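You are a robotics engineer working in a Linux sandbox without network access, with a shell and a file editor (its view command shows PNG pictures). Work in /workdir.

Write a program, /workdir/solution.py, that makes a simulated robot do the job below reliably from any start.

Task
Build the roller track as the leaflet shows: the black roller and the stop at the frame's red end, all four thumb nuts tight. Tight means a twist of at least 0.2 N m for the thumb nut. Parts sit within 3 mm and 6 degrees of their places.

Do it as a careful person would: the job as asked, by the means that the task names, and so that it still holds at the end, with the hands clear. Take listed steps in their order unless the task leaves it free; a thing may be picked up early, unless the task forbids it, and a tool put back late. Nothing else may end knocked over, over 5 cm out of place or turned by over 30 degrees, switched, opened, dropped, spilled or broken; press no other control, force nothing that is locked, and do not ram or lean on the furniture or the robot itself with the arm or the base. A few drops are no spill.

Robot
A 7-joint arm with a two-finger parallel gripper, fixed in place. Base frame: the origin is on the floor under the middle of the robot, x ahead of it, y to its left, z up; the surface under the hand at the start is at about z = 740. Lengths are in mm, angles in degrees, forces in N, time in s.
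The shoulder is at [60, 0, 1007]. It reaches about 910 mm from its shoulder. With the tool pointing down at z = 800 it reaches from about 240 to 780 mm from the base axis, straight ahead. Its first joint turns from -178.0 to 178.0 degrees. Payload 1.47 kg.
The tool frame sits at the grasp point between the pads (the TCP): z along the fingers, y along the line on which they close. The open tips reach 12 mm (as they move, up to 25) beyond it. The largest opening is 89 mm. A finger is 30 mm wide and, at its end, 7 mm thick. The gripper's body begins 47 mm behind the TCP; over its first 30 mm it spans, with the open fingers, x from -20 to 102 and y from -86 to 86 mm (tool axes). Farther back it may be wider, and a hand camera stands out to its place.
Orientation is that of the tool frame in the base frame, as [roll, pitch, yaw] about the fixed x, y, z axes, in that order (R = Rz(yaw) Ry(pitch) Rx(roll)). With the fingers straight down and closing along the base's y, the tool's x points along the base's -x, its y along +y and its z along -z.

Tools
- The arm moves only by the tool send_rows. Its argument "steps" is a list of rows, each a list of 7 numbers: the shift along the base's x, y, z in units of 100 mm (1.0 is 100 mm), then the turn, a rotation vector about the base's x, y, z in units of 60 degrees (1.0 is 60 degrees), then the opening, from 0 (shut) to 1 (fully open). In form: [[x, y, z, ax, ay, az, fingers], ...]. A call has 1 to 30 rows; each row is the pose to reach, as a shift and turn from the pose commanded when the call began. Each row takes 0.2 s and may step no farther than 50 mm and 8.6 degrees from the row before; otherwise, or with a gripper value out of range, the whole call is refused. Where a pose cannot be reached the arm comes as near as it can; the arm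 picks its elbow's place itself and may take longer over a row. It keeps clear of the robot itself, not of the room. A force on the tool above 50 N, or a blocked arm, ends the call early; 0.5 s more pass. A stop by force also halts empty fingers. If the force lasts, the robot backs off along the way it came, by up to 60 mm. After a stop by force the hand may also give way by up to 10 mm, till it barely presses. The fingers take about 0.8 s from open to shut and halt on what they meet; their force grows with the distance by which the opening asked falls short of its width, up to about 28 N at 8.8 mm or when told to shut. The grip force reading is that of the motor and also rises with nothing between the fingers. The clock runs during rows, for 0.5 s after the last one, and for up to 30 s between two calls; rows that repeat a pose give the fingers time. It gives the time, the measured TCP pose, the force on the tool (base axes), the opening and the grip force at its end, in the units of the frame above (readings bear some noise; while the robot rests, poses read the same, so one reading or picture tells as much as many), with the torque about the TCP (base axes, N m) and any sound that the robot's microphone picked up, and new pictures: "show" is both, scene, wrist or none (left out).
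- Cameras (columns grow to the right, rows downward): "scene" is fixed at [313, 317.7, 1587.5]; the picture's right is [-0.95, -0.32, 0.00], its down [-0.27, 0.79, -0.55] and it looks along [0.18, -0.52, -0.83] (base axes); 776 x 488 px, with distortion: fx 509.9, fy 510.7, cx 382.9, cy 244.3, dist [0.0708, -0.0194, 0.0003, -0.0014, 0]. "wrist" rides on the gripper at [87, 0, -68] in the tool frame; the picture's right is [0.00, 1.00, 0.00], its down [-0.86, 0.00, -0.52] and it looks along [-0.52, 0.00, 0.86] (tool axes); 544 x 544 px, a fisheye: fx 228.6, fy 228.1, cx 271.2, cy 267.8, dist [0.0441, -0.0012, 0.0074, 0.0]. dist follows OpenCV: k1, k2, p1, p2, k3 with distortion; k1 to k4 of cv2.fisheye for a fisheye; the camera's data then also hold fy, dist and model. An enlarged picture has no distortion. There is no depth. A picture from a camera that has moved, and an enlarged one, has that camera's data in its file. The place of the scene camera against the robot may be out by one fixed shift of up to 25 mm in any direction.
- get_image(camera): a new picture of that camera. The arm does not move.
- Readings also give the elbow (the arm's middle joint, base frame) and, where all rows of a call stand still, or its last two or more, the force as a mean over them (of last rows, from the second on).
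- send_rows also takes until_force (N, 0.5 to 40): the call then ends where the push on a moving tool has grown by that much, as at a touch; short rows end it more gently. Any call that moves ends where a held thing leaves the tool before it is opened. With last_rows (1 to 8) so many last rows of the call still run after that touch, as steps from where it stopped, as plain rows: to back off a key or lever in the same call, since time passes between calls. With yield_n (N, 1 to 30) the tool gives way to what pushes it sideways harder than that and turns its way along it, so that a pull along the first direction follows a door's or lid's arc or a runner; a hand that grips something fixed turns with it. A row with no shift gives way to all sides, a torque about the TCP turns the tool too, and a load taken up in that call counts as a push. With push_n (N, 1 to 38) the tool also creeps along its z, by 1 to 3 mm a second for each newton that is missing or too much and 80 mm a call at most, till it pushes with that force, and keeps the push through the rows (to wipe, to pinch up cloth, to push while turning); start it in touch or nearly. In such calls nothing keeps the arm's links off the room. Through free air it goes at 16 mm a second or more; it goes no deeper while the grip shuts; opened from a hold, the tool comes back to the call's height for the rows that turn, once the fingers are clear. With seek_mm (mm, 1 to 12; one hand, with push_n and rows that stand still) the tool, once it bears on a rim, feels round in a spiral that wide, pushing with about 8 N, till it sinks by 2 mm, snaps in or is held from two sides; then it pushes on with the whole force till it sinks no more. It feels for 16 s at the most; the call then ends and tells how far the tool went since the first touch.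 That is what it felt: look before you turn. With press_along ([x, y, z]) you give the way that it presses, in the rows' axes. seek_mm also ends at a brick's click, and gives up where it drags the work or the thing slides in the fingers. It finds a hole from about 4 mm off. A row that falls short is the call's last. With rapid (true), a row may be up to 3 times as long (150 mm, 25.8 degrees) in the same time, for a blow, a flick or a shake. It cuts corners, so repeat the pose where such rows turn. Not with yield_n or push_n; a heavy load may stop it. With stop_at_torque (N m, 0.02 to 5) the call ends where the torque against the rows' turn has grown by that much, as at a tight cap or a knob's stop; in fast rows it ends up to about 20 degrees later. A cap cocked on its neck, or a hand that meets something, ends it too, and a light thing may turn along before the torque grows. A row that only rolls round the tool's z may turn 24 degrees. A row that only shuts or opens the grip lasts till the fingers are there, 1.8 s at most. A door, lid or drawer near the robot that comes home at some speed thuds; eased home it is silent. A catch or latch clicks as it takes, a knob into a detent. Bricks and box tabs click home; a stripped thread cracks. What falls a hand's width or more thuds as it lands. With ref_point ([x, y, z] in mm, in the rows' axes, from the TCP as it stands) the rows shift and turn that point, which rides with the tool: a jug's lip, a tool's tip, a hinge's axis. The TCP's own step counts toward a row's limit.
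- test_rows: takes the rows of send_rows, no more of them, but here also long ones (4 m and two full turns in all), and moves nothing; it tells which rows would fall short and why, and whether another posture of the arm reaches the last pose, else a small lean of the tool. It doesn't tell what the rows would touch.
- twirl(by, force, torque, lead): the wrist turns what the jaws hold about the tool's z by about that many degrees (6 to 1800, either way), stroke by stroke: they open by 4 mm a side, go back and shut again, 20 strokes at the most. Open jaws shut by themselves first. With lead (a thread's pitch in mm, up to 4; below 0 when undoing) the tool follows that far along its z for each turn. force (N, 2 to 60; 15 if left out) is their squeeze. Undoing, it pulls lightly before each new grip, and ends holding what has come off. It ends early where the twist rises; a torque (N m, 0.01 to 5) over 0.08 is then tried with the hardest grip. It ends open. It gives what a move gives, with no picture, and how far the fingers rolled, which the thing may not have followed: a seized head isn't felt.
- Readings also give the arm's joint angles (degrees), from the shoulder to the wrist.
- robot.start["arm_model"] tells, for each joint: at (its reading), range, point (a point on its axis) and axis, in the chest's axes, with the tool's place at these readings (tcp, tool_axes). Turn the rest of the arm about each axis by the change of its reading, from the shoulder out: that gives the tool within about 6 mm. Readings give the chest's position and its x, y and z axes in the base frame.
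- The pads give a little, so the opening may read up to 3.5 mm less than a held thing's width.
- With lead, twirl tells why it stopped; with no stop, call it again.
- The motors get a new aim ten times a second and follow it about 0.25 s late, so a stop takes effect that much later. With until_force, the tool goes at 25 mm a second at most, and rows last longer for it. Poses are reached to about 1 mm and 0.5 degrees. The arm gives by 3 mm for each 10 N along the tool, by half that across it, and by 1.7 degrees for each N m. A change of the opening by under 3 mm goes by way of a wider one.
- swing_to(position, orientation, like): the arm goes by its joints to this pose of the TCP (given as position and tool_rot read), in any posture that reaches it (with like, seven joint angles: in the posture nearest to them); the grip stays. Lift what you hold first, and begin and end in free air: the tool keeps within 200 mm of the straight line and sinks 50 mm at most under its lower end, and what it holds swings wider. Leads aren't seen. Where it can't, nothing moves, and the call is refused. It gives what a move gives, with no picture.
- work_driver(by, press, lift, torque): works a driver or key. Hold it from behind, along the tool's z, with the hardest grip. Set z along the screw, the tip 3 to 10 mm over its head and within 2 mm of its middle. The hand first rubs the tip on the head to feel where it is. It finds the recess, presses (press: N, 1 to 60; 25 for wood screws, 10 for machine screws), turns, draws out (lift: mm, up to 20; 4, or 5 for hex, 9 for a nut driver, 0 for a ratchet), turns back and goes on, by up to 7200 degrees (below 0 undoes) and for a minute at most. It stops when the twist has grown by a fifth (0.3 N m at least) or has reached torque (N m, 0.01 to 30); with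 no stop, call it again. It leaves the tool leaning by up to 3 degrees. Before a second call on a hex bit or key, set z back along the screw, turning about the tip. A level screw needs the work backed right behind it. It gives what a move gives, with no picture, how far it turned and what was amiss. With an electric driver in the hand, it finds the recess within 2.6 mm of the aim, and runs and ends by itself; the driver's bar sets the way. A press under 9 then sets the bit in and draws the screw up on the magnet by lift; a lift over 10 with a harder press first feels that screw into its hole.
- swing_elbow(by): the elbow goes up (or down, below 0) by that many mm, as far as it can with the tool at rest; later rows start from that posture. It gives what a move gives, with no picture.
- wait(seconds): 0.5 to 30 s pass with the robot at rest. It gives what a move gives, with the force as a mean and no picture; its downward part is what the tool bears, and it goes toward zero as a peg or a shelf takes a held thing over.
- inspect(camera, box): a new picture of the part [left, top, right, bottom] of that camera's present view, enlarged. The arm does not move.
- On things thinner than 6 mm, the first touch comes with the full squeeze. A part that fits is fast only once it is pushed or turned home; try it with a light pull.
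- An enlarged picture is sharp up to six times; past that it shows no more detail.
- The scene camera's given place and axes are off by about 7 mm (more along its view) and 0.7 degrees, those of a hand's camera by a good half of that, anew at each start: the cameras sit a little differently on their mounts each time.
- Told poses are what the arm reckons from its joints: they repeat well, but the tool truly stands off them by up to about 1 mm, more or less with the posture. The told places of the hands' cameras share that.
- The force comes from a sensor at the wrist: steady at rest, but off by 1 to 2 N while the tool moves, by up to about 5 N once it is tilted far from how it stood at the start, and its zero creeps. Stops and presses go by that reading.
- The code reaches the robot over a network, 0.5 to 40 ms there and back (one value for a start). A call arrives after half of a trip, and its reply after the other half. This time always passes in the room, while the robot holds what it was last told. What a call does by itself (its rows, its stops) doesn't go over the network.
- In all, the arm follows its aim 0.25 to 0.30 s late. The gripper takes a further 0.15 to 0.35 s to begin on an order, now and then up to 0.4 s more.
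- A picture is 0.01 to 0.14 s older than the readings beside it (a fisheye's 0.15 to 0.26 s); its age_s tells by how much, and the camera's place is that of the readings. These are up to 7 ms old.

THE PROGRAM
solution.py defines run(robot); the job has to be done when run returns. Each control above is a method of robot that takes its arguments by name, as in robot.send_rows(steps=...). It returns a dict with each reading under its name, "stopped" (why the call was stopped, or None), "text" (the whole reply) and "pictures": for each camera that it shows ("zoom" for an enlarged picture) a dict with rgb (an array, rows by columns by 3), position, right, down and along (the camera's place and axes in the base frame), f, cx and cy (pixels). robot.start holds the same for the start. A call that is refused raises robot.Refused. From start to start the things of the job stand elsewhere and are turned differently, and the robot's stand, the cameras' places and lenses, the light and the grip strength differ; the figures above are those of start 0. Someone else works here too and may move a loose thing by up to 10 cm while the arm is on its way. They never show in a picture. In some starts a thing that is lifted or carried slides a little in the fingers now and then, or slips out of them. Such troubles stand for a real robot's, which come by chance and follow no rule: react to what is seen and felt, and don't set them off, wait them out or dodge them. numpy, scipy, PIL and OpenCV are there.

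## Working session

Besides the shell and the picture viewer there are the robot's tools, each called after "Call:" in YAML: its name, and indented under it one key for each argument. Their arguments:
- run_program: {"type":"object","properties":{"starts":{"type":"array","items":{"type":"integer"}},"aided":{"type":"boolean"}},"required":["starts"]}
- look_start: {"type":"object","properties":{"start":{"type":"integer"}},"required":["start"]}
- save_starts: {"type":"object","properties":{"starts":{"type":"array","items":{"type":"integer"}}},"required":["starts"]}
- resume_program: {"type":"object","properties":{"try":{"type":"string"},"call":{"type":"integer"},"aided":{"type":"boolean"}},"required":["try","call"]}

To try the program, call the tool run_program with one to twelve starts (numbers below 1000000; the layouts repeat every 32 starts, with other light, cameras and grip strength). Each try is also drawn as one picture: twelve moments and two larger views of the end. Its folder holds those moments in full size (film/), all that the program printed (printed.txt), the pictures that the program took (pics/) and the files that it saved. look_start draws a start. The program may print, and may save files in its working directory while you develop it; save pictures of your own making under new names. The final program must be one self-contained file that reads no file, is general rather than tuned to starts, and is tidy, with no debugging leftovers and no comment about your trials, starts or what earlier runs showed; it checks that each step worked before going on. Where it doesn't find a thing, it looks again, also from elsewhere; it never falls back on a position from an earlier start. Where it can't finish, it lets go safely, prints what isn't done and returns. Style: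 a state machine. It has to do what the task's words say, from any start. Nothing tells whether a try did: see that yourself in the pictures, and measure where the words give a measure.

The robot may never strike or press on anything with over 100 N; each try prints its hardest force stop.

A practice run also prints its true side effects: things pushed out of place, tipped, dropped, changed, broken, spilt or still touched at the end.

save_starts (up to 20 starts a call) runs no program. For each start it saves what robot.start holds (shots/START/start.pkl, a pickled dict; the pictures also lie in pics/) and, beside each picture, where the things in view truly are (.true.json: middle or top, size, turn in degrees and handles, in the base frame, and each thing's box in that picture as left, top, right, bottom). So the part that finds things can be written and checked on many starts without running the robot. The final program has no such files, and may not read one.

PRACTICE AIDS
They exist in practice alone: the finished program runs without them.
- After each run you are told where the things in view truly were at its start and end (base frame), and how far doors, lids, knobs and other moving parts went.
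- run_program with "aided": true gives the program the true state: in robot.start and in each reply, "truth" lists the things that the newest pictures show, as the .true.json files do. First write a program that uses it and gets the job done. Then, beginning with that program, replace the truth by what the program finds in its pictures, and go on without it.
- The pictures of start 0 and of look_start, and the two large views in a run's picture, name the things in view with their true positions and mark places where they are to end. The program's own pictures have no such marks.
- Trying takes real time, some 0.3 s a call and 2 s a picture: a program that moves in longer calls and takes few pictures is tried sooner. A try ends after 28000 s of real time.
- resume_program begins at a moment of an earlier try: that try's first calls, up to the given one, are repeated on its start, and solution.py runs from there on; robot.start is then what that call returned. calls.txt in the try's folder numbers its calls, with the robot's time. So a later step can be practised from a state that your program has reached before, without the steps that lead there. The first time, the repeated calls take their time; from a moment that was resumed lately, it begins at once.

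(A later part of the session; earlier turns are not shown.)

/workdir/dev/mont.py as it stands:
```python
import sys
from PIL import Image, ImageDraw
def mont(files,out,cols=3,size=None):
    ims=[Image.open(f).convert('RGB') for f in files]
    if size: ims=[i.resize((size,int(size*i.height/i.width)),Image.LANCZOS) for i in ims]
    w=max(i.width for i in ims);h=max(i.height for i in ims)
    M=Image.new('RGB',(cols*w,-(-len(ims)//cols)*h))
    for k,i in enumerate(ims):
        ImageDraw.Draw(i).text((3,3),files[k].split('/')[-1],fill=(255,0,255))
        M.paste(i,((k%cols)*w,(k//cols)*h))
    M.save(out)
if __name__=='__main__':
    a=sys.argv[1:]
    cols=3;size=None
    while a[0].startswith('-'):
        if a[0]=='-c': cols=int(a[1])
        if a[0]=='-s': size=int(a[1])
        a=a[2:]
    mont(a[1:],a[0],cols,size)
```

```bash
cd /workdir; d=$(ls -d runs/* | tail -1); cut -c1-230 $d/printed.txt; ls $d/pics/*.png
```

```text
 t 0.0 [268.4, -392.6, 1071.9] [-180.0, 0.0, -180.0] F [0.0, 0.0, 0.0] T [0.0, 0.0, 0.0] w 89.0 0.0 q [-61.8, -6.8, -0.3, 107.2, -0.1, 79.6, 118.0] None
{'at': [-61.76, -6.79, -0.27, 107.2, -0.06, 79.57, 117.96], 'range': [[-175.0, 175.0], [-116.0, 118.0], [-175.0, 175.0], [-3.0, 181.0], [-175.0, 175.0], [-95.0, 178.0], [-175.0, 175.0]], 'point': [[60.0, 0.0, 0.0], [60.0, 0.0, 0.0
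 t 4.1 [513.9, -172.3, 900.3] [179.8, -0.1, -102.0] F [0.1, -0.3, -0.1] T [0.04, 0.01, 0.0] w 89.0 0.2 q [-39.5, 7.9, 19.4, 119.4, -3.4, 53.4, 83.7] None
touch 0 t 8.8 [513.9, -172.0, 764.4] [179.8, -0.1, -102.1] F [-0.2, 0.0, 0.8] T [0.01, 0.01, 0.0] w 0.0 20.1 q [-38.5, 23.5, 17.6, 124.7, -12.8, 33.6, 90.5] stopped in row 6: the force on the tool changed by as much as was asked; 
touch 0.2 t 12.9 [513.2, -172.0, 765.3] [179.8, -0.1, -102.1] F [-0.7, 0.3, 1.1] T [-0.03, -0.05, 0.01] w 17.9 0.1 q [-37.9, 23.2, 16.9, 124.8, -12.1, 33.6, 90.0] stopped in row 6: the force on the tool changed by as much as was a
touch 0.35 t 17.3 [513.4, -172.7, 764.8] [179.8, 0.0, -102.1] F [-0.3, 0.1, 0.9] T [0.0, 0.03, 0.01] w 30.7 0.0 q [-37.1, 23.2, 16.1, 124.8, -11.6, 33.6, 89.6] stopped in row 7: the force on the tool changed by as much as was aske
touch 0.5 t 21.7 [512.8, -172.6, 763.5] [179.8, 0.0, -102.1] F [-0.7, 0.2, 1.0] T [-0.01, -0.03, 0.0] w 44.8 0.1 q [-36.3, 23.3, 15.3, 124.9, -11.1, 33.3, 89.2] stopped in row 7: the force on the tool changed by as much as was ask
touch 1 t 27.1 [513.3, -171.9, 752.2] [179.9, 0.0, -102.0] F [-0.3, -0.1, 1.0] T [0.01, -0.04, 0.0] w 89.0 0.0 q [-35.1, 24.7, 14.0, 125.0, -11.1, 31.5, 89.1] stopped in row 12: the force on the tool changed by as much as was aske
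grip frame t 33.1 [424.0, -152.5, 784.6] [179.6, 0.0, -101.8] F [-4.3, -1.1, 1.2] T [-0.19, 0.09, -0.07] w 40.0 27.9 q [-36.7, 6.6, 13.7, 144.2, -3.2, 29.8, 81.5] None
pic frame grip 23
drag t 35.0 [410.8, -149.2, 785.1] [-179.4, 0.0, -101.7] F [10.5, -2.6, -0.2] T [0.23, -0.03, 0.05] w 40.0 28.5 q [-37.0, 3.9, 13.7, 147.9, -1.7, 27.8, 79.8] None
drag t 38.0 [376.9, -142.1, 786.6] [-179.4, -0.1, -101.6] F [10.7, -2.3, 0.1] T [-0.15, -0.35, -0.02] w 40.0 27.9 q [-37.2, -1.9, 13.2, 154.6, 1.0, 26.7, 76.7] None
lift t 40.7 [370.9, -140.1, 788.4] [179.8, 0.1, -101.8] F [5.4, -1.7, -13.9] T [-0.17, -0.02, -0.07] w 40.0 27.7 q [-37.1, -3.0, 13.1, 155.1, 1.5, 28.1, 76.4] None
down t 43.5 [370.6, -140.2, 787.2] [179.8, 0.2, -101.8] F [-0.7, 3.3, 3.3] T [0.16, -0.13, 0.06] w 40.0 28.1 q [-37.1, -2.7, 13.0, 155.1, 1.6, 27.8, 76.2] None
    track frame [459.0, -160.0, 773.0] 78.0 0
 t 52.8 [467.9, -587.3, 879.1] [179.9, -0.3, -24.5] F [-0.2, 0.0, 0.2] T [0.01, -0.03, 0.0] w 44.8 0.1 q [-56.2, 69.2, 4.6, 23.1, -4.2, 87.5, -29.9] None
grip stop t 56.7 [470.2, -592.4, 800.5] [179.9, -0.3, -24.5] F [-0.2, -0.4, 0.9] T [0.03, -0.01, -0.03] w 12.2 27.6 q [-55.5, 69.2, 0.6, 36.0, -0.5, 74.5, -30.6] None
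pic stop grip 35
zoom stop 36 (np.float64(163.49368493059413), np.float64(170.74318467946136)) 1.98 times; it has an f, cx and cy of its own {'position': array([ 548.1, -628.3,  868.9]), 'right': array([-0.4164, -0.9092,  0.0025]), 'down': array([
drag t 61.6 [405.2, -596.4, 800.4] [180.0, -0.3, -24.5] F [1.3, -0.2, 3.3] T [0.06, 0.0, 0.01] w 11.5 28.1 q [-60.2, 55.4, 0.3, 61.0, -0.2, 63.3, -35.4] None
    end stop [424.0, -605.0, 774.0] -115.0 0
    stop holder [427.0, -605.0, 753.0] -115.0 0
lift t 64.0 [405.0, -596.7, 860.1] [179.9, -0.3, -24.5] F [-0.2, -0.2, -0.6] T [0.04, -0.02, 0.0] w 11.5 28.0 q [-60.1, 52.0, 0.1, 57.3, 0.0, 70.5, -35.5] None
pic stop lifted 40
time: 65.5
position: [405.0, -596.6, 860.0]
tool_rot: [179.9, -0.3, -24.5]
contact_force: [0.0, -0.1, -0.8]
mean force: [-0.11, -0.16, -0.71]
torque: [0.03, 0.0, 0.0]
width: 11.5
grip_force: 28.0
joint angles: [-60.1, 52.0, 0.1, 57.3, 0.0, 70.5, -35.5]
elbow: [191.0, -228.2, 1145.9]
chest position: [-0.1, -0.0, 1007.0]
chest axes: [[1.0, 0.0, 0.0], [0.0, 1.0, 0.0], [0.0, 0.0, 1.0]]
 t 70.0 [351.8, -101.2, 1000.3] [179.6, 0.0, 60.2] F [0.3, -0.5, -0.5] T [0.05, 0.03, -0.01] w 11.5 28.0 q [-39.3, -35.3, 16.4, 141.6, 9.8, 72.3, -88.9] None
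 t 72.8 [348.5, -99.0, 1000.3] [-179.9, -0.1, 10.0] F [0.0, 0.0, -0.6] T [0.01, 0.01, 0.0] w 11.5 28.4 q [-50.2, -38.1, 24.8, 141.5, 15.7, 74.5, -44.4] None
 t 75.7 [350.6, -100.1, 1000.0] [-179.8, 0.2, 100.0] F [0.2, -0.3, -0.3] T [0.03, 0.02, 0.0] w 11.5 27.8 q [-29.0, -33.9, 8.3, 141.7, 4.6, 72.1, -123.5] None
runs/006_start7/pics/000_scene.png
runs/006_start7/pics/000_wrist.png
runs/006_start7/pics/027_wrist.png
runs/006_start7/pics/037_scene.png
runs/006_start7/pics/043_wrist.png
runs/006_start7/pics/044_zoom.png
runs/006_start7/pics/047_scene.png
runs/006_start7/pics/049_wrist.png
runs/006_start7/pics/054_scene.png
runs/006_start7/pics/055_zoom.png
runs/006_start7/pics/057_zoom.png
runs/006_start7/pics/060_zoom.png
```

```bash
cd /workdir/runs/006_start7/pics; python3 ../../../dev/mont.py ../../../v/a.png 055_zoom.png 057_zoom.png 060_zoom.png 044_zoom.png 049_wrist.png 027_wrist.png; python3 -c "
import pickle
print(pickle.load(open('/workdir/shots/7/start.pkl','rb'))['arm_model'])"
```

```text
{'at': [-61.76, -6.79, -0.27, 107.2, -0.06, 79.57, 117.96], 'range': [[-175.0, 175.0], [-116.0, 118.0], [-175.0, 175.0], [-3.0, 181.0], [-175.0, 175.0], [-95.0, 178.0], [-175.0, 175.0]], 'point': [[60.0, 0.0, 0.0], [60.0, 0.0, 0.0], [43.6, 30.5, 290.9], [68.1, -15.5, 297.2], [232.6, -325.4, 311.5], [232.6, -325.4, 311.5], [268.2, -392.6, 214.5]], 'axis': [[0.0, 0.0, 1.0], [0.8809, 0.4732, 0.0], [-0.0559, 0.1041, 0.993], [0.8832, 0.469, 0.0006], [0.4614, -0.8686, -0.1808], [0.8831, 0.4692, -0.0005], [-0.0003, -0.0005, -1.0]], 'slides': [False, False, False, False, False, False, False], 'tcp': [268.2, -392.6, 64.7], 'tool_axes': [[-1.0, -0.0003, 0.0003], [-0.0003, 1.0, -0.0005], [-0.0003, -0.0005, -1.0]]}
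```

View /workdir/v/a.png

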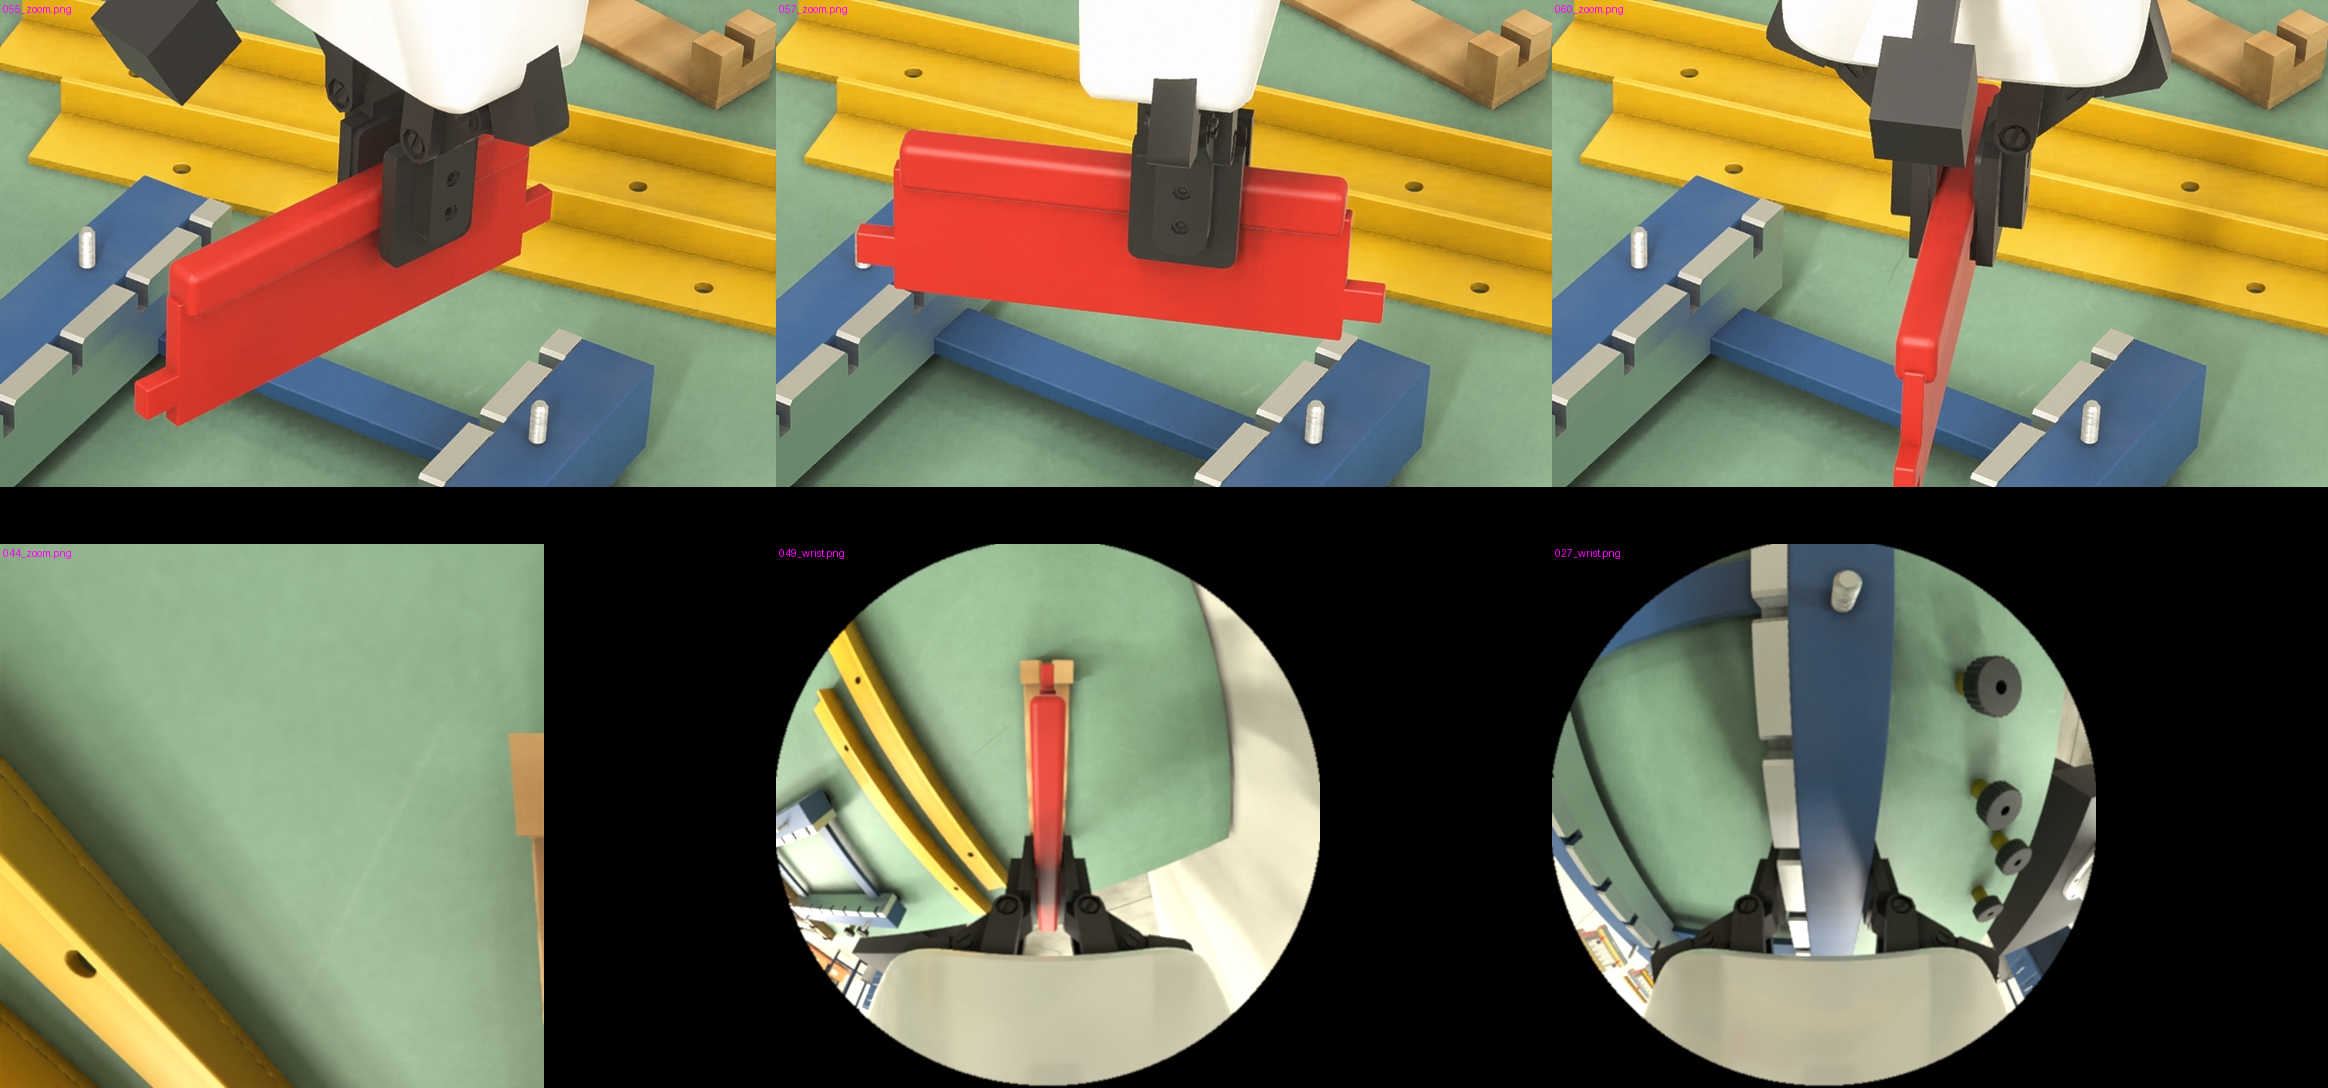

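```bash
cd /workdir; cat > dev/lib1.py <<'EOF'
import numpy as np, pickle, cv2, time
from scipy.spatial.transform import Rotation as Rot
S=np.array([60,0,1007.])
def Rof(rpy): return Rot.from_euler('xyz', rpy, degrees=True).as_matrix()
def rv(v): return Rot.from_rotvec(np.radians(v)).as_matrix()
def rvof(R): return np.degrees(Rot.from_matrix(R).as_rotvec())
D0=np.diag([1.,-1,-1])
def down(yaw, tilt=0, side=0):
    return rv([0,0,yaw])@rv([side,-tilt,0])@D0
def split(R):
    z=R[:,2]; a=np.cross([0,0,-1.],z); s=np.linalg.norm(a)
    t=a/s*np.degrees(np.arctan2(s,-z[2])) if s>1e-9 else np.zeros(3)
    x=rv(-t)@R[:,0]; yaw=np.degrees(np.arctan2(x[1],x[0])); t=rv([0,0,-yaw])@t
    return yaw,-t[1],t[0]
def wrap(a): return (a+180)%360-180
def az(p): return np.degrees(np.arctan2(p[1],p[0]-60))
def ax(yaw):
    a=np.radians(yaw); return np.array([np.cos(a),np.sin(a),0]),np.array([-np.sin(a),np.cos(a),0])
def need(p,R):
    z=R[:,2]; c=p-246.8*z-S; a=c@z; return np.hypot(a,np.sqrt(c@c-a*a)-76)
def project(pic,P):
    d=np.atleast_2d(P)-pic['position']
    x,y,z=d@pic['right'],d@pic['down'],d@pic['along']
    if pic.get('model')=='fisheye':
        r=np.hypot(x,y)+1e-9; t=np.arctan2(r,z); k=pic['dist']
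        td=t*(1+k[0]*t**2+k[1]*t**4+k[2]*t**6+k[3]*t**8)
        return np.c_[pic['f']*td*x/r+pic['cx'],pic['fy']*td*y/r+pic['cy']]
    return np.c_[pic['f']*x/z+pic['cx'],pic.get('fy',pic['f'])*y/z+pic['cy']]
class Bot:
    def __init__(s,robot):
        s.r=robot; s.last=robot.start; s.open=1.0; s.log=[]; s.T={}; s.note(robot.start); s.cp,s.cR=s.p,s.R; s.t0=time.time()
    def note(s,r):
        for t in r.get('truth') or []:
            L=s.T.setdefault(t['name'],[])
            if not any(np.linalg.norm(np.subtract(t['centre'],u['centre']))<3 for u in L): L.append(t)
    @property
    def p(s): return np.array(s.last['position'])
    @property
    def R(s): return Rof(s.last['tool_rot'])
    def say(s,tag=''):
        l=s.last
        print(tag,'t',l['time'],'rt %.0f'%(time.time()-s.t0),l['position'],l['tool_rot'],'e',np.round(s.p-s.cp,1),np.round(rvof(s.R@s.cR.T),1),'F',l['contact_force'],'T',l['torque'],'w',l['width'],l['grip_force'],'q',np.round(l['joint angles']).astype(int),l['stopped'] or '')
    def path(s,poses,**kw):
        while poses:
            part,poses=poses[:30],poses[30:]
            rows=[];prev=np.zeros(3)
            for p,R in part:
                w=rvof(R@s.cR.T); n=np.linalg.norm(w)
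                if n>1 and np.linalg.norm(w-w/n*360-prev)<np.linalg.norm(w-prev): w=w-w/n*360
                prev=w; rows.append([float(a) for a in (*((p-s.cp)/100),*(w/60),s.open)])
            s.last=s.r.send_rows(steps=rows,**kw); s.note(s.last)
            if s.last['stopped']: s.cp,s.cR=s.p,s.R; break
            s.cp,s.cR=part[-1]
        return s.last
    def line(s,p=None,R=None,op=None,step=45,astep=7.5,hold=0,**kw):
        p=s.cp if p is None else np.array(p,float); R=s.cR if R is None else R
        if op is not None: s.open=op
        d=p-s.cp; w=rvof(R@s.cR.T)
        n=int(max(1,np.ceil(np.linalg.norm(d)/step),np.ceil(np.linalg.norm(w)/astep)))
        P=[(s.cp+d*k/n,rv(w*k/n)@s.cR) for k in range(1,n+1)]
        return s.path(P+[P[-1]]*hold,**kw)
    def go(s,p,R,op=None,hold=0,**kw):
        if op is not None: s.open=op
        def par(p,R):
            y,t,u=split(R); return np.array([az(p),np.hypot(p[0]-60,p[1]),p[2],wrap(y-az(p)),t,u])
        def pose(v): return np.array([60,0,v[2]])+ax(v[0])[0]*v[1],down(v[0]+v[3],v[4],v[5])
        a,b=par(s.cp,s.cR),par(np.array(p,float),R)
        n=1
        while True:
            P=[pose(a+(b-a)*k/n) for k in range(n+1)]
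            if all(np.linalg.norm(u[0]-v[0])<48 and np.linalg.norm(rvof(u[1]@v[1].T))<7.5 for u,v in zip(P,P[1:])): break
            n+=1
        return s.path(P[1:]+[P[-1]]*hold,**kw)
    def swing(s,p,R,like=None):
        kw={} if like is None else dict(like=[float(a) for a in like])
        s.last=s.r.swing_to(position=[float(a) for a in p],orientation=[float(a) for a in Rot.from_matrix(R).as_euler('xyz',degrees=True)],**kw)
        s.cp,s.cR=np.array(p,float),R
    def pic(s,tag=''):
        r=s.r.get_image(camera='wrist'); s.wr=r['pictures']['wrist']; s.note(r)
        s.log.append((tag,s.wr,s.p,s.R,r.get('truth'),s.last['width'])); s.say('pic '+tag); return s.wr
    def zoom(s,P,half,tag=''):
        pic=dict(s.r.start['pictures']['wrist'])
        R=s.R; pic['position']=s.p+R@[87,0,-68]; pic['right']=R@[0,1,0]; pic['down']=R@[-.857,0,-.515]; pic['along']=R@[-.515,0,.857]
        u,v=project(pic,np.array(P,float))[0]
        r=s.r.inspect(camera='wrist',box=[int(max(0,u-half)),int(max(0,v-half)),int(min(544,u+half)),int(min(544,v+half))])
        z=r['pictures']['zoom']
        s.log.append((tag,z,s.p,s.R,r.get('truth'),s.last['width'])); return z
    def save(s): pickle.dump((s.log,s.T),open('log.pkl','wb'))
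EOF
cat dev/lib1.py > solution.py; cat >> solution.py <<'EOF'
def run(robot):
    b=Bot(robot); b.say('start')
    f=b.T['track frame'][0]; c=np.array([*f['centre'][:2],0.]); a=az(c)
    ex,ey=ax(f['yaw']); out=ey if ey@(c-S)>0 else -ey; yo=np.degrees(np.arctan2(out[1],out[0]))
    p=np.array([60,0,1130.])+ax(a)[0]*(np.hypot(c[0]-60,c[1])-90)
    b.line([*b.p[:2],1110])
    b.swing(p,down(a,25),[a,0,0,100,0,100,0]); b.say('swung'); b.line(hold=1); b.pic('survey')
    for yaw,off,z in ((yo,out*30,930),(yo+80,ax(yo+80)[0]*60-out*30,900),(yo-80,ax(yo-80)[0]*60-out*30,900)):
        b.go(c+off+[0,0,z],down(yaw),hold=2); b.pic('cal')
    for d in ([.3,0,0],[.3,0,0],[.5,0,0],[1,0,0],[-.3,0,0],[-.3,0,0],[-.5,0,0],[-1,0,0],[0,.5,0],[0,-.5,0]):
        b.line(b.cp+d); b.say(str(d))
    ro=b.T['brake roller'][0]; rc=np.array([*ro['centre'][:2],0.]); 
    y=min((ro['yaw']+90,ro['yaw']-90),key=lambda y:abs(wrap(y-az(rc))))
    b.go(rc+ax(ro['yaw'])[0]*53+[0,0,920],down(y),op=0.45,hold=2); b.pic('rack')
    b.go(rc+ax(ro['yaw'])[0]*-53+[0,0,840],down(y),hold=2); b.pic('rack near')
    b.line(b.cp+[0,0,60])
    n=np.mean([t['centre'] for t in b.T['thumb nut']],0)*[1,1,0]
    b.go(n+[0,0,940],down(yo),hold=2); b.pic('nuts')
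    n=np.array(b.T['thumb nut'][0]['centre'])*[1,1,0]
    b.go(n+[0,0,835],down(yo),hold=2); b.pic('nut')
    b.line(b.cp+[0,0,80])
    st=np.array(b.T['end stop'][0]['centre'])*[1,1,0]; r=np.hypot(st[0]-60,st[1])
    p=np.array([60,0,930.])+ax(az(st))[0]*min(r-110,680)
    b.go(p,down(az(st),25),hold=2); b.pic('stop')
    for g in b.T['guide rail']:
        gc=np.array(g['centre'])*[1,1,0]; y=min((g['yaw'],g['yaw']+180),key=lambda y:abs(wrap(y-az(gc))))
        r=np.hypot(gc[0]-60,gc[1]); p=gc+[0,0,860]-ax(az(gc))[0]*max(0,r-690)
        b.go(p,down(y),hold=2); b.pic('rail')
    print(b.T.get('roller track leaflet'))
    b.save()
EOF
```

```text
(no output)
```

Call:
run_program:
  starts: [11,13,20,23]
  aided: true

```text
start 11: the program ran to its end; ended at 45 s after 36 calls; force stops 0; side effects: none; picture: runs/007_start11/film.png
truly, at the start (base frame, mm): track frame middle [342.0, 546.0, 773.0], turned -1.0 degrees; steel roller middle [25.0, 314.0, 763.0], turned 84.0 degrees; steel roller middle [30.0, 366.0, 763.0], turned 84.0 degrees; steel roller middle [41.0, 472.0, 763.0], turned 84.0 degrees; steel roller middle [47.0, 525.0, 763.0], turned 84.0 degrees; steel roller middle [53.0, 577.0, 763.0], turned 84.0 degrees; steel roller middle [58.0, 630.0, 763.0], turned 84.0 degrees; brake roller middle [36.0, 419.0, 763.0], turned 84.0 degrees; end stop middle [694.0, 500.0, 774.0], turned 0.0 degrees; guide rail middle [754.0, 449.0, 750.0], turned 91.0 degrees; guide rail middle [615.0, 464.0, 750.0], turned 88.0 degrees; thumb nut middle [178.0, 310.0, 755.0], turned -19.0 degrees; thumb nut middle [341.0, 350.0, 755.0], turned -70.0 degrees; thumb nut middle [216.0, 379.0, 755.0], turned -108.0 degrees; thumb nut middle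 [390.0, 278.0, 755.0], turned -45.0 degrees; roller rack middle [41.0, 471.0, 755.0], turned 84.0 degrees
truly, at the end (base frame, mm): track frame middle [342.0, 546.0, 773.0], turned -1.0 degrees; steel roller middle [25.0, 314.0, 763.0], turned 84.0 degrees; steel roller middle [30.0, 366.0, 763.0], turned 84.0 degrees; steel roller middle [41.0, 472.0, 763.0], turned 84.0 degrees; steel roller middle [47.0, 525.0, 763.0], turned 84.0 degrees; steel roller middle [53.0, 577.0, 763.0], turned 84.0 degrees; steel roller middle [58.0, 630.0, 763.0], turned 84.0 degrees; brake roller middle [36.0, 419.0, 763.0], turned 84.0 degrees; end stop middle [694.0, 500.0, 774.0], turned 0.0 degrees; guide rail middle [754.0, 449.0, 750.0], turned 91.0 degrees; guide rail middle [615.0, 464.0, 750.0], turned 88.0 degrees; thumb nut middle [178.0, 310.0, 755.0], turned -19.0 degrees; thumb nut middle [341.0, 350.0, 755.0], turned -70.0 degrees; thumb nut middle [216.0, 379.0, 755.0], turned -108.0 degrees; thumb nut middle [390.0, 278.0, 755.0], turned -45.0 degrees; stop holder middle [694.0, 500.0, 753.0], turned 0.0 degrees
5.1, 900.3] [-179.8, 0.1, 9.1] e [ 0.5 -0.3  0.3] [0.2 0.1 0.1] F [0.1, 0.2, 0.3] T [-0.03, 0.03, 0.0] w 88.9 0.1 q [ 41  36  22  81 -14  66  55] 
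[-0.3, 0, 0] t 20.2 rt 28 [403.0, 525.1, 900.4] [-179.8, 0.1, 9.1] e [ 0.8 -0.3  0.4] [0.2 0.1 0.1] F [0.3, 0.2, 0.3] T [-0.04, 0.04, 0.0] w 88.9 0.1 q [ 41  36  22  81 -14  66  55] 
[-0.5, 0, 0] t 20.9 rt 28 [401.5, 526.0, 900.1] [-179.8, 0.1, 9.1] e [-0.2  0.6  0.1] [0.2 0.1 0.1] F [0.3, 0.2, 0.3] T [-0.03, 0.05, 0.0] w 88.9 0.1 q [ 41  36  22  81 -14  66  56] 
[-1, 0, 0] t 21.7 rt 30 [400.7, 525.6, 900.3] [-179.8, 0.1, 9.1] e [-0.   0.2  0.3] [0.2 0.1 0.1] F [0.3, 0.2, 0.2] T [-0.03, 0.04, 0.0] w 88.9 0.1 q [ 41  36  22  81 -14  66  56] 
[0, 0.5, 0] t 22.5 rt 31 [400.7, 525.5, 900.1] [-179.8, 0.1, 9.1] e [-0.  -0.4  0.1] [0.2 0.1 0.1] F [0.3, 0.1, 0.0] T [-0.02, 0.05, 0.0] w 88.9 0.1 q [ 41  36  22  81 -14  66  56] 
[0, -0.5, 0] t 23.3 rt 31 [400.7, 525.5, 900.1] [-179.8, 0.1, 9.1] e [-0.   0.1  0.1] [0.2 0.1 0.1] F [0.2, 0.2, 0.2] T [-0.04, 0.03, 0.0] w 88.9 0.1 q [ 41  36  22  81 -14  66  56] 
pic rack t 28.9 rt 37 [42.1, 471.5, 919.5] [-179.8, 0.0, 174.0] e [ 0.6 -0.2 -0.5] [-0.2  0.   0. ] F [0.3, 0.0, 0.2] T [0.0, 0.05, 0.0] w 39.6 0.1 q [ 25  10  70 121 -11  57 -74] 
pic rack near t 30.5 rt 41 [31.1, 366.2, 840.3] [-179.8, 0.0, 174.0] e [ 0.6 -0.1  0.3] [-0.2  0.   0. ] F [0.1, -0.2, 0.4] T [0.03, 0.03, 0.0] w 39.6 0.1 q [ 30 -16  66 147  22  42 -96] 
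pic nuts t 35.0 rt 47 [281.3, 329.1, 940.1] [179.9, -0.1, 88.8] e [ 0.1 -0.1  0.1] [ 0.1 -0.1 -0.2] F [-0.1, -0.3, -0.2] T [0.05, 0.0, 0.0] w 39.6 0.1 q [  5 -19  48 134  16  60 -46] 
pic nut t 36.8 rt 50 [178.2, 309.9, 835.2] [179.9, -0.1, 88.8] e [ 0.2 -0.1  0.2] [ 0.1 -0.1 -0.2] F [0.3, -0.3, 0.1] T [0.03, 0.05, 0.0] w 39.6 0.0 q [ 15 -23  57 154  29  42 -41] 
pic stop t 40.9 rt 55 [594.2, 421.0, 930.3] [179.9, -25.2, 38.1] e [ 0.3 -0.1  0.3] [ 0.1 -0.2 -0.2] F [0.7, 0.0, -0.6] T [0.02, 0.07, 0.04] w 39.6 0.1 q [  8  32  37  96 -31  36  20] 
pic rail t 43.5 rt 59 [639.3, 374.9, 859.4] [-179.9, -0.1, 91.1] e [-0.   0.1 -0.6] [0.1 0.1 0.1] F [0.3, -0.5, 0.4] T [0.06, 0.04, 0.0] w 39.6 0.2 q [ 14  59  40  55 -34  76 -45] 
pic rail t 45.0 rt 62 [589.2, 442.3, 860.7] [-180.0, -0.1, 88.1] e [-0.2 -0.3  0.7] [ 0.1 -0.   0.1] F [-0.1, 0.1, 0.2] T [-0.01, -0.01, 0.0] w 39.6 0.0 q [ 21  58  39  55 -33  76 -35] 
[{'name': 'roller track leaflet', 'centre': [302.0, 803.0, 873.0], 'size': [420.0, 193.0, 265.0], 'yaw': -6.0, 'tilt': 0, 'foot_top_z': [740.0, 1005.0]}]

start 13: the program ran to its end; ended at 45 s after 36 calls; force stops 0; side effects: none; picture: runs/007_start13/film.png
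truly, at the start (base frame, mm): track frame middle [332.0, 508.0, 773.0], turned 2.0 degrees; steel roller middle [16.0, 271.0, 763.0], turned 91.0 degrees; steel roller middle [15.0, 324.0, 763.0], turned 91.0 degrees; steel roller middle [13.0, 430.0, 763.0], turned 91.0 degrees; steel roller middle [12.0, 483.0, 763.0], turned 91.0 degrees; steel roller middle [11.0, 536.0, 763.0], turned 91.0 degrees; steel roller middle [10.0, 589.0, 763.0], turned 91.0 degrees; brake roller middle [14.0, 377.0, 763.0], turned 91.0 degrees; end stop middle [724.0, 498.0, 774.0], turned 14.0 degrees; guide rail middle [568.0, 477.0, 750.0], turned 94.0 degrees; guide rail middle [636.0, 456.0, 750.0], turned 90.0 degrees; thumb nut middle [147.0, 315.0, 755.0], turned -40.0 degrees; thumb nut middle [290.0, 346.0, 755.0], turned 106.0 degrees; thumb nut middle [425.0, 349.0, 755.0], turned -38.0 degrees; thumb nut middle [381.0, 291.0, 755.0], turned 122.0 degrees
truly, at the end (base frame, mm): track frame middle [332.0, 508.0, 773.0], turned 2.0 degrees; steel roller middle [16.0, 271.0, 763.0], turned 91.0 degrees; steel roller middle [15.0, 324.0, 763.0], turned 91.0 degrees; steel roller middle [13.0, 430.0, 763.0], turned 91.0 degrees; steel roller middle [12.0, 483.0, 763.0], turned 91.0 degrees; steel roller middle [11.0, 536.0, 763.0], turned 91.0 degrees; steel roller middle [10.0, 589.0, 763.0], turned 91.0 degrees; brake roller middle [14.0, 377.0, 763.0], turned 91.0 degrees; end stop middle [724.0, 498.0, 774.0], turned 14.0 degrees; guide rail middle [568.0, 477.0, 750.0], turned 94.0 degrees; guide rail middle [636.0, 456.0, 750.0], turned 90.0 degrees; thumb nut middle [147.0, 315.0, 755.0], turned -40.0 degrees; thumb nut middle [290.0, 346.0, 755.0], turned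 106.0 degrees; thumb nut middle [425.0, 349.0, 755.0], turned -38.0 degrees; thumb nut middle [381.0, 291.0, 755.0], turned 122.0 degrees; stop holder middle [724.0, 498.0, 753.0], turned 14.0 degrees
e [ 0.5 -0.1  0.1] [ 0.2 -0.1  0.1] F [-0.1, -0.2, 0.3] T [0.03, -0.01, 0.0] w 88.9 0.0 q [ 37  29  23  92 -12  62  51] 
[-0.3, 0, 0] t 20.4 rt 31 [393.9, 490.4, 900.1] [-179.8, -0.1, 12.1] e [ 0.7 -0.1  0.1] [ 0.2 -0.1  0.1] F [0.2, 0.0, 0.0] T [0.0, 0.02, 0.0] w 88.9 0.1 q [ 37  29  23  92 -12  62  51] 
[-0.5, 0, 0] t 21.2 rt 32 [392.4, 490.7, 900.2] [-179.8, -0.1, 12.1] e [-0.3  0.2  0.2] [ 0.2 -0.1  0.1] F [0.1, 0.2, 0.1] T [-0.02, 0.01, 0.0] w 88.9 0.0 q [ 37  29  23  92 -12  62  51] 
[-1, 0, 0] t 21.9 rt 34 [391.7, 490.2, 900.1] [-179.8, -0.1, 12.1] e [-0.  -0.3  0.1] [ 0.2 -0.1  0.1] F [0.0, 0.0, 0.0] T [-0.01, 0.0, 0.0] w 88.9 0.0 q [ 37  28  23  92 -12  62  52] 
[0, 0.5, 0] t 22.7 rt 34 [391.5, 491.1, 900.3] [-179.8, -0.1, 12.0] e [-0.2  0.1  0.3] [ 0.2 -0.1  0. ] F [0.0, 0.2, -0.3] T [-0.02, 0.0, 0.0] w 88.9 0.1 q [ 37  28  23  92 -12  62  52] 
[0, -0.5, 0] t 23.4 rt 35 [391.8, 490.2, 900.1] [-179.8, -0.1, 12.0] e [ 0.1 -0.3  0.1] [ 0.2 -0.1  0. ] F [0.1, 0.0, -0.1] T [0.0, 0.01, 0.01] w 88.9 0.2 q [ 37  28  23  92 -12  62  52] 
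pic rack t 29.0 rt 42 [13.3, 430.0, 919.8] [179.7, -0.1, -179.0] e [ 0.2  0.  -0.2] [ 0.3  0.1 -0. ] F [0.0, -0.1, 0.0] T [0.01, 0.0, 0.0] w 39.5 0.0 q [ 34  -8  61 130   9  55 -92] 
pic rack near t 30.6 rt 45 [15.4, 323.3, 839.9] [-179.9, 0.1, -179.0] e [ 0.5 -0.7 -0.1] [-0.1 -0.1 -0. ] F [0.0, -0.1, 0.1] T [0.01, 0.0, 0.0] w 39.5 0.1 q [  46  -24   54  155   29   44 -105] 
pic nuts t 35.0 rt 51 [311.2, 324.7, 940.2] [-179.8, -0.1, 92.2] e [ 0.5 -0.6  0.2] [0.1 0.2 0.2] F [-0.1, 0.0, 0.0] T [-0.01, 0.0, 0.01] w 39.5 0.1 q [  4 -14  46 132  12  59 -49] 
pic nut t 37.0 rt 55 [147.3, 314.7, 835.4] [180.0, 0.0, 92.1] e [ 0.3 -0.3  0.4] [ 0.  -0.   0.1] F [0.0, 0.1, 0.2] T [-0.01, 0.01, 0.01] w 39.5 0.0 q [ 21 -24  56 155  30  43 -40] 
pic stop t 41.3 rt 61 [604.0, 407.8, 930.5] [180.0, -25.0, 37.0] e [ 0.  -0.2  0.5] [-0.  -0.   0.1] F [0.4, -0.1, 0.0] T [0.02, 0.06, 0.03] w 39.5 0.0 q [  7  32  35  96 -29  35  18] 
pic rail t 44.1 rt 65 [562.9, 472.2, 859.9] [-180.0, -0.1, 94.0] e [-0.1 -0.1 -0.1] [0.1 0.  0. ] F [0.1, 0.1, 0.0] T [-0.01, 0.01, 0.0] w 39.5 0.1 q [ 24  59  40  55 -34  76 -38] 
pic rail t 45.5 rt 68 [600.8, 428.4, 859.7] [179.9, 0.0, 90.0] e [-0.2  0.1 -0.3] [-0.  -0.1  0. ] F [-0.2, 0.2, 0.2] T [-0.03, -0.03, 0.0] w 39.5 0.2 q [ 20  58  38  55 -33  76 -38] 
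[{'name': 'roller track leaflet', 'centre': [384.0, 804.0, 873.0], 'size': [420.0, 193.0, 265.0], 'yaw': 0.0, 'tilt': 0, 'foot_top_z': [740.0, 1005.0]}]

start 20: the program ran to its end; ended at 46 s after 36 calls; force stops 0; side effects: none; picture: runs/007_start20/film.png
truly, at the start (base frame, mm): track frame middle [630.0, 189.0, 773.0], turned -39.0 degrees; steel roller middle [330.0, 341.0, 763.0], turned 42.0 degrees; steel roller middle [370.0, 376.0, 763.0], turned 42.0 degrees; steel roller middle [449.0, 447.0, 763.0], turned 42.0 degrees; steel roller middle [489.0, 482.0, 763.0], turned 42.0 degrees; steel roller middle [529.0, 517.0, 763.0], turned 42.0 degrees; steel roller middle [568.0, 552.0, 763.0], turned 42.0 degrees; brake roller middle [410.0, 412.0, 763.0], turned 42.0 degrees; end stop middle [898.0, -95.0, 774.0], turned -35.0 degrees; guide rail middle [741.0, -62.0, 750.0], turned 45.0 degrees; guide rail middle [804.0, -84.0, 750.0], turned 46.0 degrees; thumb nut middle [410.0, 179.0, 755.0], turned 39.0 degrees; thumb nut middle [544.0, 5.0, 755.0], turned 76.0 degrees; thumb nut middle [612.0, -36.0, 755.0], turned -30.0 degrees; thumb nut middle [562.0, -95.0, 755.0], turned 100.0 degrees
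truly, at the end (base frame, mm): track frame middle [630.0, 189.0, 773.0], turned -39.0 degrees; steel roller middle [330.0, 341.0, 763.0], turned 42.0 degrees; steel roller middle [370.0, 376.0, 763.0], turned 42.0 degrees; steel roller middle [449.0, 447.0, 763.0], turned 42.0 degrees; steel roller middle [489.0, 482.0, 763.0], turned 42.0 degrees; steel roller middle [529.0, 517.0, 763.0], turned 42.0 degrees; steel roller middle [568.0, 552.0, 763.0], turned 42.0 degrees; brake roller middle [410.0, 412.0, 763.0], turned 42.0 degrees; end stop middle [898.0, -95.0, 774.0], turned -35.0 degrees; guide rail middle [741.0, -62.0, 750.0], turned 45.0 degrees; guide rail middle [804.0, -84.0, 750.0], turned 46.0 degrees; thumb nut middle [410.0, 179.0, 755.0], turned 39.0 degrees; thumb nut middle [544.0, 5.0, 755.0], turned 76.0 degrees; thumb nut middle [612.0, -36.0, 755.0], turned -30.0 degrees; thumb nut middle [562.0, -95.0, 755.0], turned 100.0 degrees; stop holder middle [898.0, -95.0, 753.0], turned -35.0 degrees
4 -0.3 -0.1] [ 0.2  0.2 -0. ] F [0.1, 0.1, -0.1] T [-0.01, 0.01, 0.0] w 88.8 0.1 q [ -2  34  19  82 -11  65  48] 
[-0.3, 0, 0] t 21.2 rt 31 [665.8, 136.3, 899.9] [-179.9, 0.3, -29.0] e [ 0.7 -0.3 -0.1] [ 0.2  0.2 -0. ] F [0.0, 0.2, 0.0] T [-0.03, 0.0, 0.0] w 88.8 0.0 q [ -2  34  19  82 -11  65  48] 
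[-0.5, 0, 0] t 21.9 rt 31 [664.7, 136.3, 900.0] [-179.9, 0.3, -29.0] e [ 0.1 -0.3  0. ] [ 0.2  0.2 -0. ] F [0.0, -0.1, -0.1] T [0.01, 0.0, 0.0] w 88.8 0.1 q [ -2  34  19  83 -11  65  48] 
[-1, 0, 0] t 22.7 rt 33 [663.7, 136.5, 900.2] [-179.9, 0.3, -29.0] e [ 0.1 -0.1  0.2] [ 0.2  0.2 -0. ] F [0.0, 0.2, 0.1] T [-0.03, 0.0, 0.0] w 88.8 0.0 q [ -2  34  19  83 -11  65  48] 
[0, 0.5, 0] t 23.4 rt 33 [663.7, 136.5, 900.0] [-179.9, 0.3, -29.0] e [ 0.1 -0.6  0. ] [ 0.2  0.2 -0. ] F [0.0, 0.2, 0.2] T [-0.03, -0.01, 0.0] w 88.8 0.0 q [ -2  34  19  83 -11  65  48] 
[0, -0.5, 0] t 24.2 rt 34 [663.7, 136.5, 900.0] [-179.9, 0.3, -29.0] e [ 0.1 -0.1  0. ] [ 0.2  0.2 -0. ] F [0.0, 0.2, 0.2] T [-0.03, -0.01, 0.0] w 88.8 0.1 q [ -2  34  19  83 -11  65  48] 
pic rack t 29.5 rt 40 [449.6, 447.6, 920.3] [179.8, 0.1, 132.1] e [0.2 0.1 0.3] [ 0.1 -0.2  0.1] F [-0.2, 0.2, 0.2] T [-0.03, -0.03, 0.0] w 40.4 0.2 q [  8  38  55  89 -32  70 -64] 
pic rack near t 31.1 rt 43 [370.5, 376.2, 840.1] [179.8, 0.1, 132.0] e [-0.1 -0.3  0.1] [ 0.1 -0.2  0. ] F [0.1, 0.2, -0.1] T [-0.03, 0.01, 0.0] w 40.4 0.1 q [ -7  26  61 122 -31  49 -60] 
pic nuts t 35.3 rt 49 [531.9, 13.3, 940.1] [-179.9, -0.2, 51.1] e [-0.1  0.1  0.1] [ 0.2 -0.   0.1] F [-0.2, 0.2, -0.2] T [-0.04, -0.03, 0.01] w 40.4 0.0 q [-44   3  47 119  -2  59 -48] 
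pic nut t 37.5 rt 53 [409.4, 179.6, 834.4] [-180.0, 0.0, 51.1] e [-0.6  0.6 -0.6] [0.  0.  0.1] F [0.1, 0.1, -0.1] T [-0.01, 0.01, 0.0] w 40.4 0.1 q [-36  -4  64 143   6  39 -28] 
pic stop t 41.9 rt 59 [735.9, -76.6, 929.7] [179.9, -25.0, -6.4] e [ 0.2 -0.  -0.3] [-0.1  0.   0. ] F [-0.6, -0.9, 0.0] T [0.1, -0.08, 0.04] w 40.4 0.1 q [-34  31  33  96 -27  35  17] 
pic rail t 44.5 rt 63 [740.8, -61.9, 859.9] [179.8, -0.2, 45.0] e [-0.2  0.1 -0.1] [ 0.  -0.3 -0. ] F [-0.3, -0.1, 0.1] T [0.01, -0.05, 0.01] w 40.4 0.0 q [-24  56  37  59 -31  74 -37] 
pic rail t 45.7 rt 66 [745.1, -77.6, 859.9] [-180.0, -0.1, 45.8] e [-0.5 -0.2 -0.1] [ 0.1 -0.1 -0.2] F [0.1, 0.1, 0.0] T [-0.01, 0.01, 0.0] w 40.4 0.0 q [-24  58  36  55 -31  75 -40] 
[{'name': 'roller track leaflet', 'centre': [855.0, 325.0, 873.0], 'size': [420.0, 193.0, 265.0], 'yaw': -45.0, 'tilt': 0, 'foot_top_z': [740.0, 1005.0]}]

start 23: the program ran to its end; ended at 45 s after 36 calls; force stops 0; side effects: none; picture: runs/007_start23/film.png
truly, at the start (base frame, mm): track frame middle [702.0, 205.0, 773.0], turned -47.0 degrees; steel roller middle [242.0, 326.0, 763.0], turned 28.0 degrees; steel roller middle [289.0, 351.0, 763.0], turned 28.0 degrees; steel roller middle [382.0, 400.0, 763.0], turned 28.0 degrees; steel roller middle [429.0, 425.0, 763.0], turned 28.0 degrees; steel roller middle [476.0, 450.0, 763.0], turned 28.0 degrees; steel roller middle [523.0, 474.0, 763.0], turned 28.0 degrees; brake roller middle [335.0, 376.0, 763.0], turned 28.0 degrees; end stop middle [877.0, -153.0, 774.0], turned -32.0 degrees; guide rail middle [824.0, 17.0, 750.0], turned 46.0 degrees; guide rail middle [842.0, -57.0, 750.0], turned 45.0 degrees; thumb nut middle [440.0, 205.0, 755.0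], turned -19.0 degrees; thumb nut middle [519.0, 132.0, 755.0], turned -18.0 degrees; thumb nut middle [647.0, 46.0, 755.0], turned 158.0 degrees; thumb nut middle [586.0, 95.0, 755.0], turned -176.0 degrees; roller rack middle [382.0, 400.0, 755.0], turned 28.0 degrees
truly, at the end (base frame, mm): track frame middle [702.0, 205.0, 773.0], turned -47.0 degrees; steel roller middle [289.0, 351.0, 763.0], turned 28.0 degrees; steel roller middle [382.0, 400.0, 763.0], turned 28.0 degrees; steel roller middle [429.0, 425.0, 763.0], turned 28.0 degrees; steel roller middle [476.0, 450.0, 763.0], turned 28.0 degrees; steel roller middle [523.0, 474.0, 763.0], turned 28.0 degrees; brake roller middle [335.0, 376.0, 763.0], turned 28.0 degrees; end stop middle [877.0, -153.0, 774.0], turned -32.0 degrees; guide rail middle [824.0, 17.0, 750.0], turned 46.0 degrees; guide rail middle [842.0, -57.0, 750.0], turned 45.0 degrees; thumb nut middle [440.0, 205.0, 755.0], turned -19.0 degrees; thumb nut middle [519.0, 132.0, 755.0], turned -18.0 degrees; thumb nut middle [647.0, 46.0, 755.0], turned 158.0 degrees; thumb nut middle [586.0, 95.0, 755.0], turned -176.0 degrees; stop holder middle [877.0, -153.0, 753.0], turned -32.0 degrees
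] [179.9, 0.2, -36.9] e [ 0.3  0.6 -0.2] [0.  0.2 0.1] F [-0.1, 0.1, 0.0] T [-0.01, -0.02, 0.01] w 88.8 0.1 q [ 22  52 -20  52  16  78  43] 
[-0.3, 0, 0] t 20.8 rt 28 [729.2, 148.6, 899.9] [179.9, 0.2, -36.9] e [-0.3  0.2 -0.1] [0.  0.2 0.1] F [0.0, 0.2, 0.2] T [-0.02, 0.0, 0.0] w 88.8 0.0 q [ 22  52 -20  53  16  78  43] 
[-0.5, 0, 0] t 21.5 rt 28 [729.2, 148.7, 899.9] [179.9, 0.2, -36.9] e [ 0.2  0.3 -0.1] [0.  0.2 0.1] F [-0.1, -0.1, 0.1] T [0.03, -0.02, 0.01] w 88.8 0.1 q [ 22  52 -20  53  16  78  43] 
[-1, 0, 0] t 22.3 rt 30 [728.2, 148.6, 900.1] [179.9, 0.1, -36.9] e [0.2 0.2 0.1] [-0.   0.1  0.1] F [-0.1, 0.1, 0.1] T [-0.01, -0.01, 0.01] w 88.8 0.0 q [ 23  52 -20  54  16  77  43] 
[0, 0.5, 0] t 23.0 rt 30 [728.1, 148.6, 899.8] [179.9, 0.2, -36.9] e [ 0.1 -0.3 -0.2] [0.  0.2 0.1] F [0.1, 0.1, 0.1] T [-0.01, 0.02, 0.0] w 88.8 0.1 q [ 23  52 -20  54  16  77  43] 
[0, -0.5, 0] t 23.8 rt 31 [728.2, 148.6, 899.8] [179.9, 0.2, -36.9] e [ 0.2  0.2 -0.2] [0.  0.2 0.1] F [0.0, 0.1, 0.4] T [-0.02, 0.0, 0.0] w 88.8 0.0 q [ 23  52 -20  54  16  77  43] 
pic rack t 29.0 rt 37 [381.9, 401.0, 920.1] [180.0, 0.0, 117.9] e [0.1 0.1 0.1] [ 0.  -0.  -0.1] F [-0.1, -0.1, 0.4] T [0.02, -0.01, 0.0] w 39.9 0.0 q [ 42  11   9 111  -2  58 -65] 
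pic rack near t 30.6 rt 40 [287.7, 350.9, 839.8] [180.0, 0.0, 117.9] e [-0.5 -0.2 -0.2] [ 0.  -0.  -0.1] F [0.1, 0.1, 0.1] T [-0.01, 0.03, 0.0] w 39.9 0.0 q [ 44   2  12 138  -1  40 -60] 
pic nuts t 34.7 rt 47 [548.0, 119.1, 940.3] [-179.9, 0.0, 43.0] e [ 0.  -0.4  0.3] [0.1 0.1 0. ] F [-0.2, 0.0, 0.4] T [-0.01, -0.03, 0.01] w 39.9 0.2 q [ 21   8  -8 112   1  60 -30] 
pic nut t 36.5 rt 50 [439.4, 204.6, 834.9] [-179.9, 0.0, 43.1] e [-0.6 -0.4 -0.1] [0.1 0.1 0.1] F [0.1, 0.0, 0.1] T [0.01, 0.0, 0.0] w 39.9 0.1 q [ 29   5  -1 136   0  40 -15] 
pic stop t 40.6 rt 56 [728.5, -125.6, 930.1] [180.0, -25.0, -10.6] e [ 0.1 -0.4  0.1] [-0.  0.  0.] F [0.5, 0.1, 0.2] T [-0.03, 0.06, 0.0] w 39.9 0.0 q [  8  28 -21  96  17  33 -11] 
pic rail t 43.5 rt 60 [749.1, 15.5, 859.5] [-179.9, -0.3, 45.9] e [-0.7  0.2 -0.5] [ 0.3 -0.1 -0.1] F [0.0, -0.2, 0.4] T [0.03, -0.01, -0.01] w 39.9 0.2 q [  5  52  -7  57   6  71 -47] 
pic rail t 44.8 rt 63 [747.6, -50.0, 859.5] [-180.0, -0.3, 44.9] e [-0.6  0.2 -0.5] [ 0.2 -0.2 -0.1] F [-0.2, 0.0, 0.2] T [0.0, -0.02, 0.0] w 39.9 0.1 q [  0  52  -7  57   6  71 -52] 
[{'name': 'roller track leaflet', 'centre': [883.0, 395.0, 873.0], 'size': [420.0, 193.0, 265.0], 'yaw': -41.0, 'tilt': 0, 'foot_top_z': [740.0, 1005.0]}]
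```

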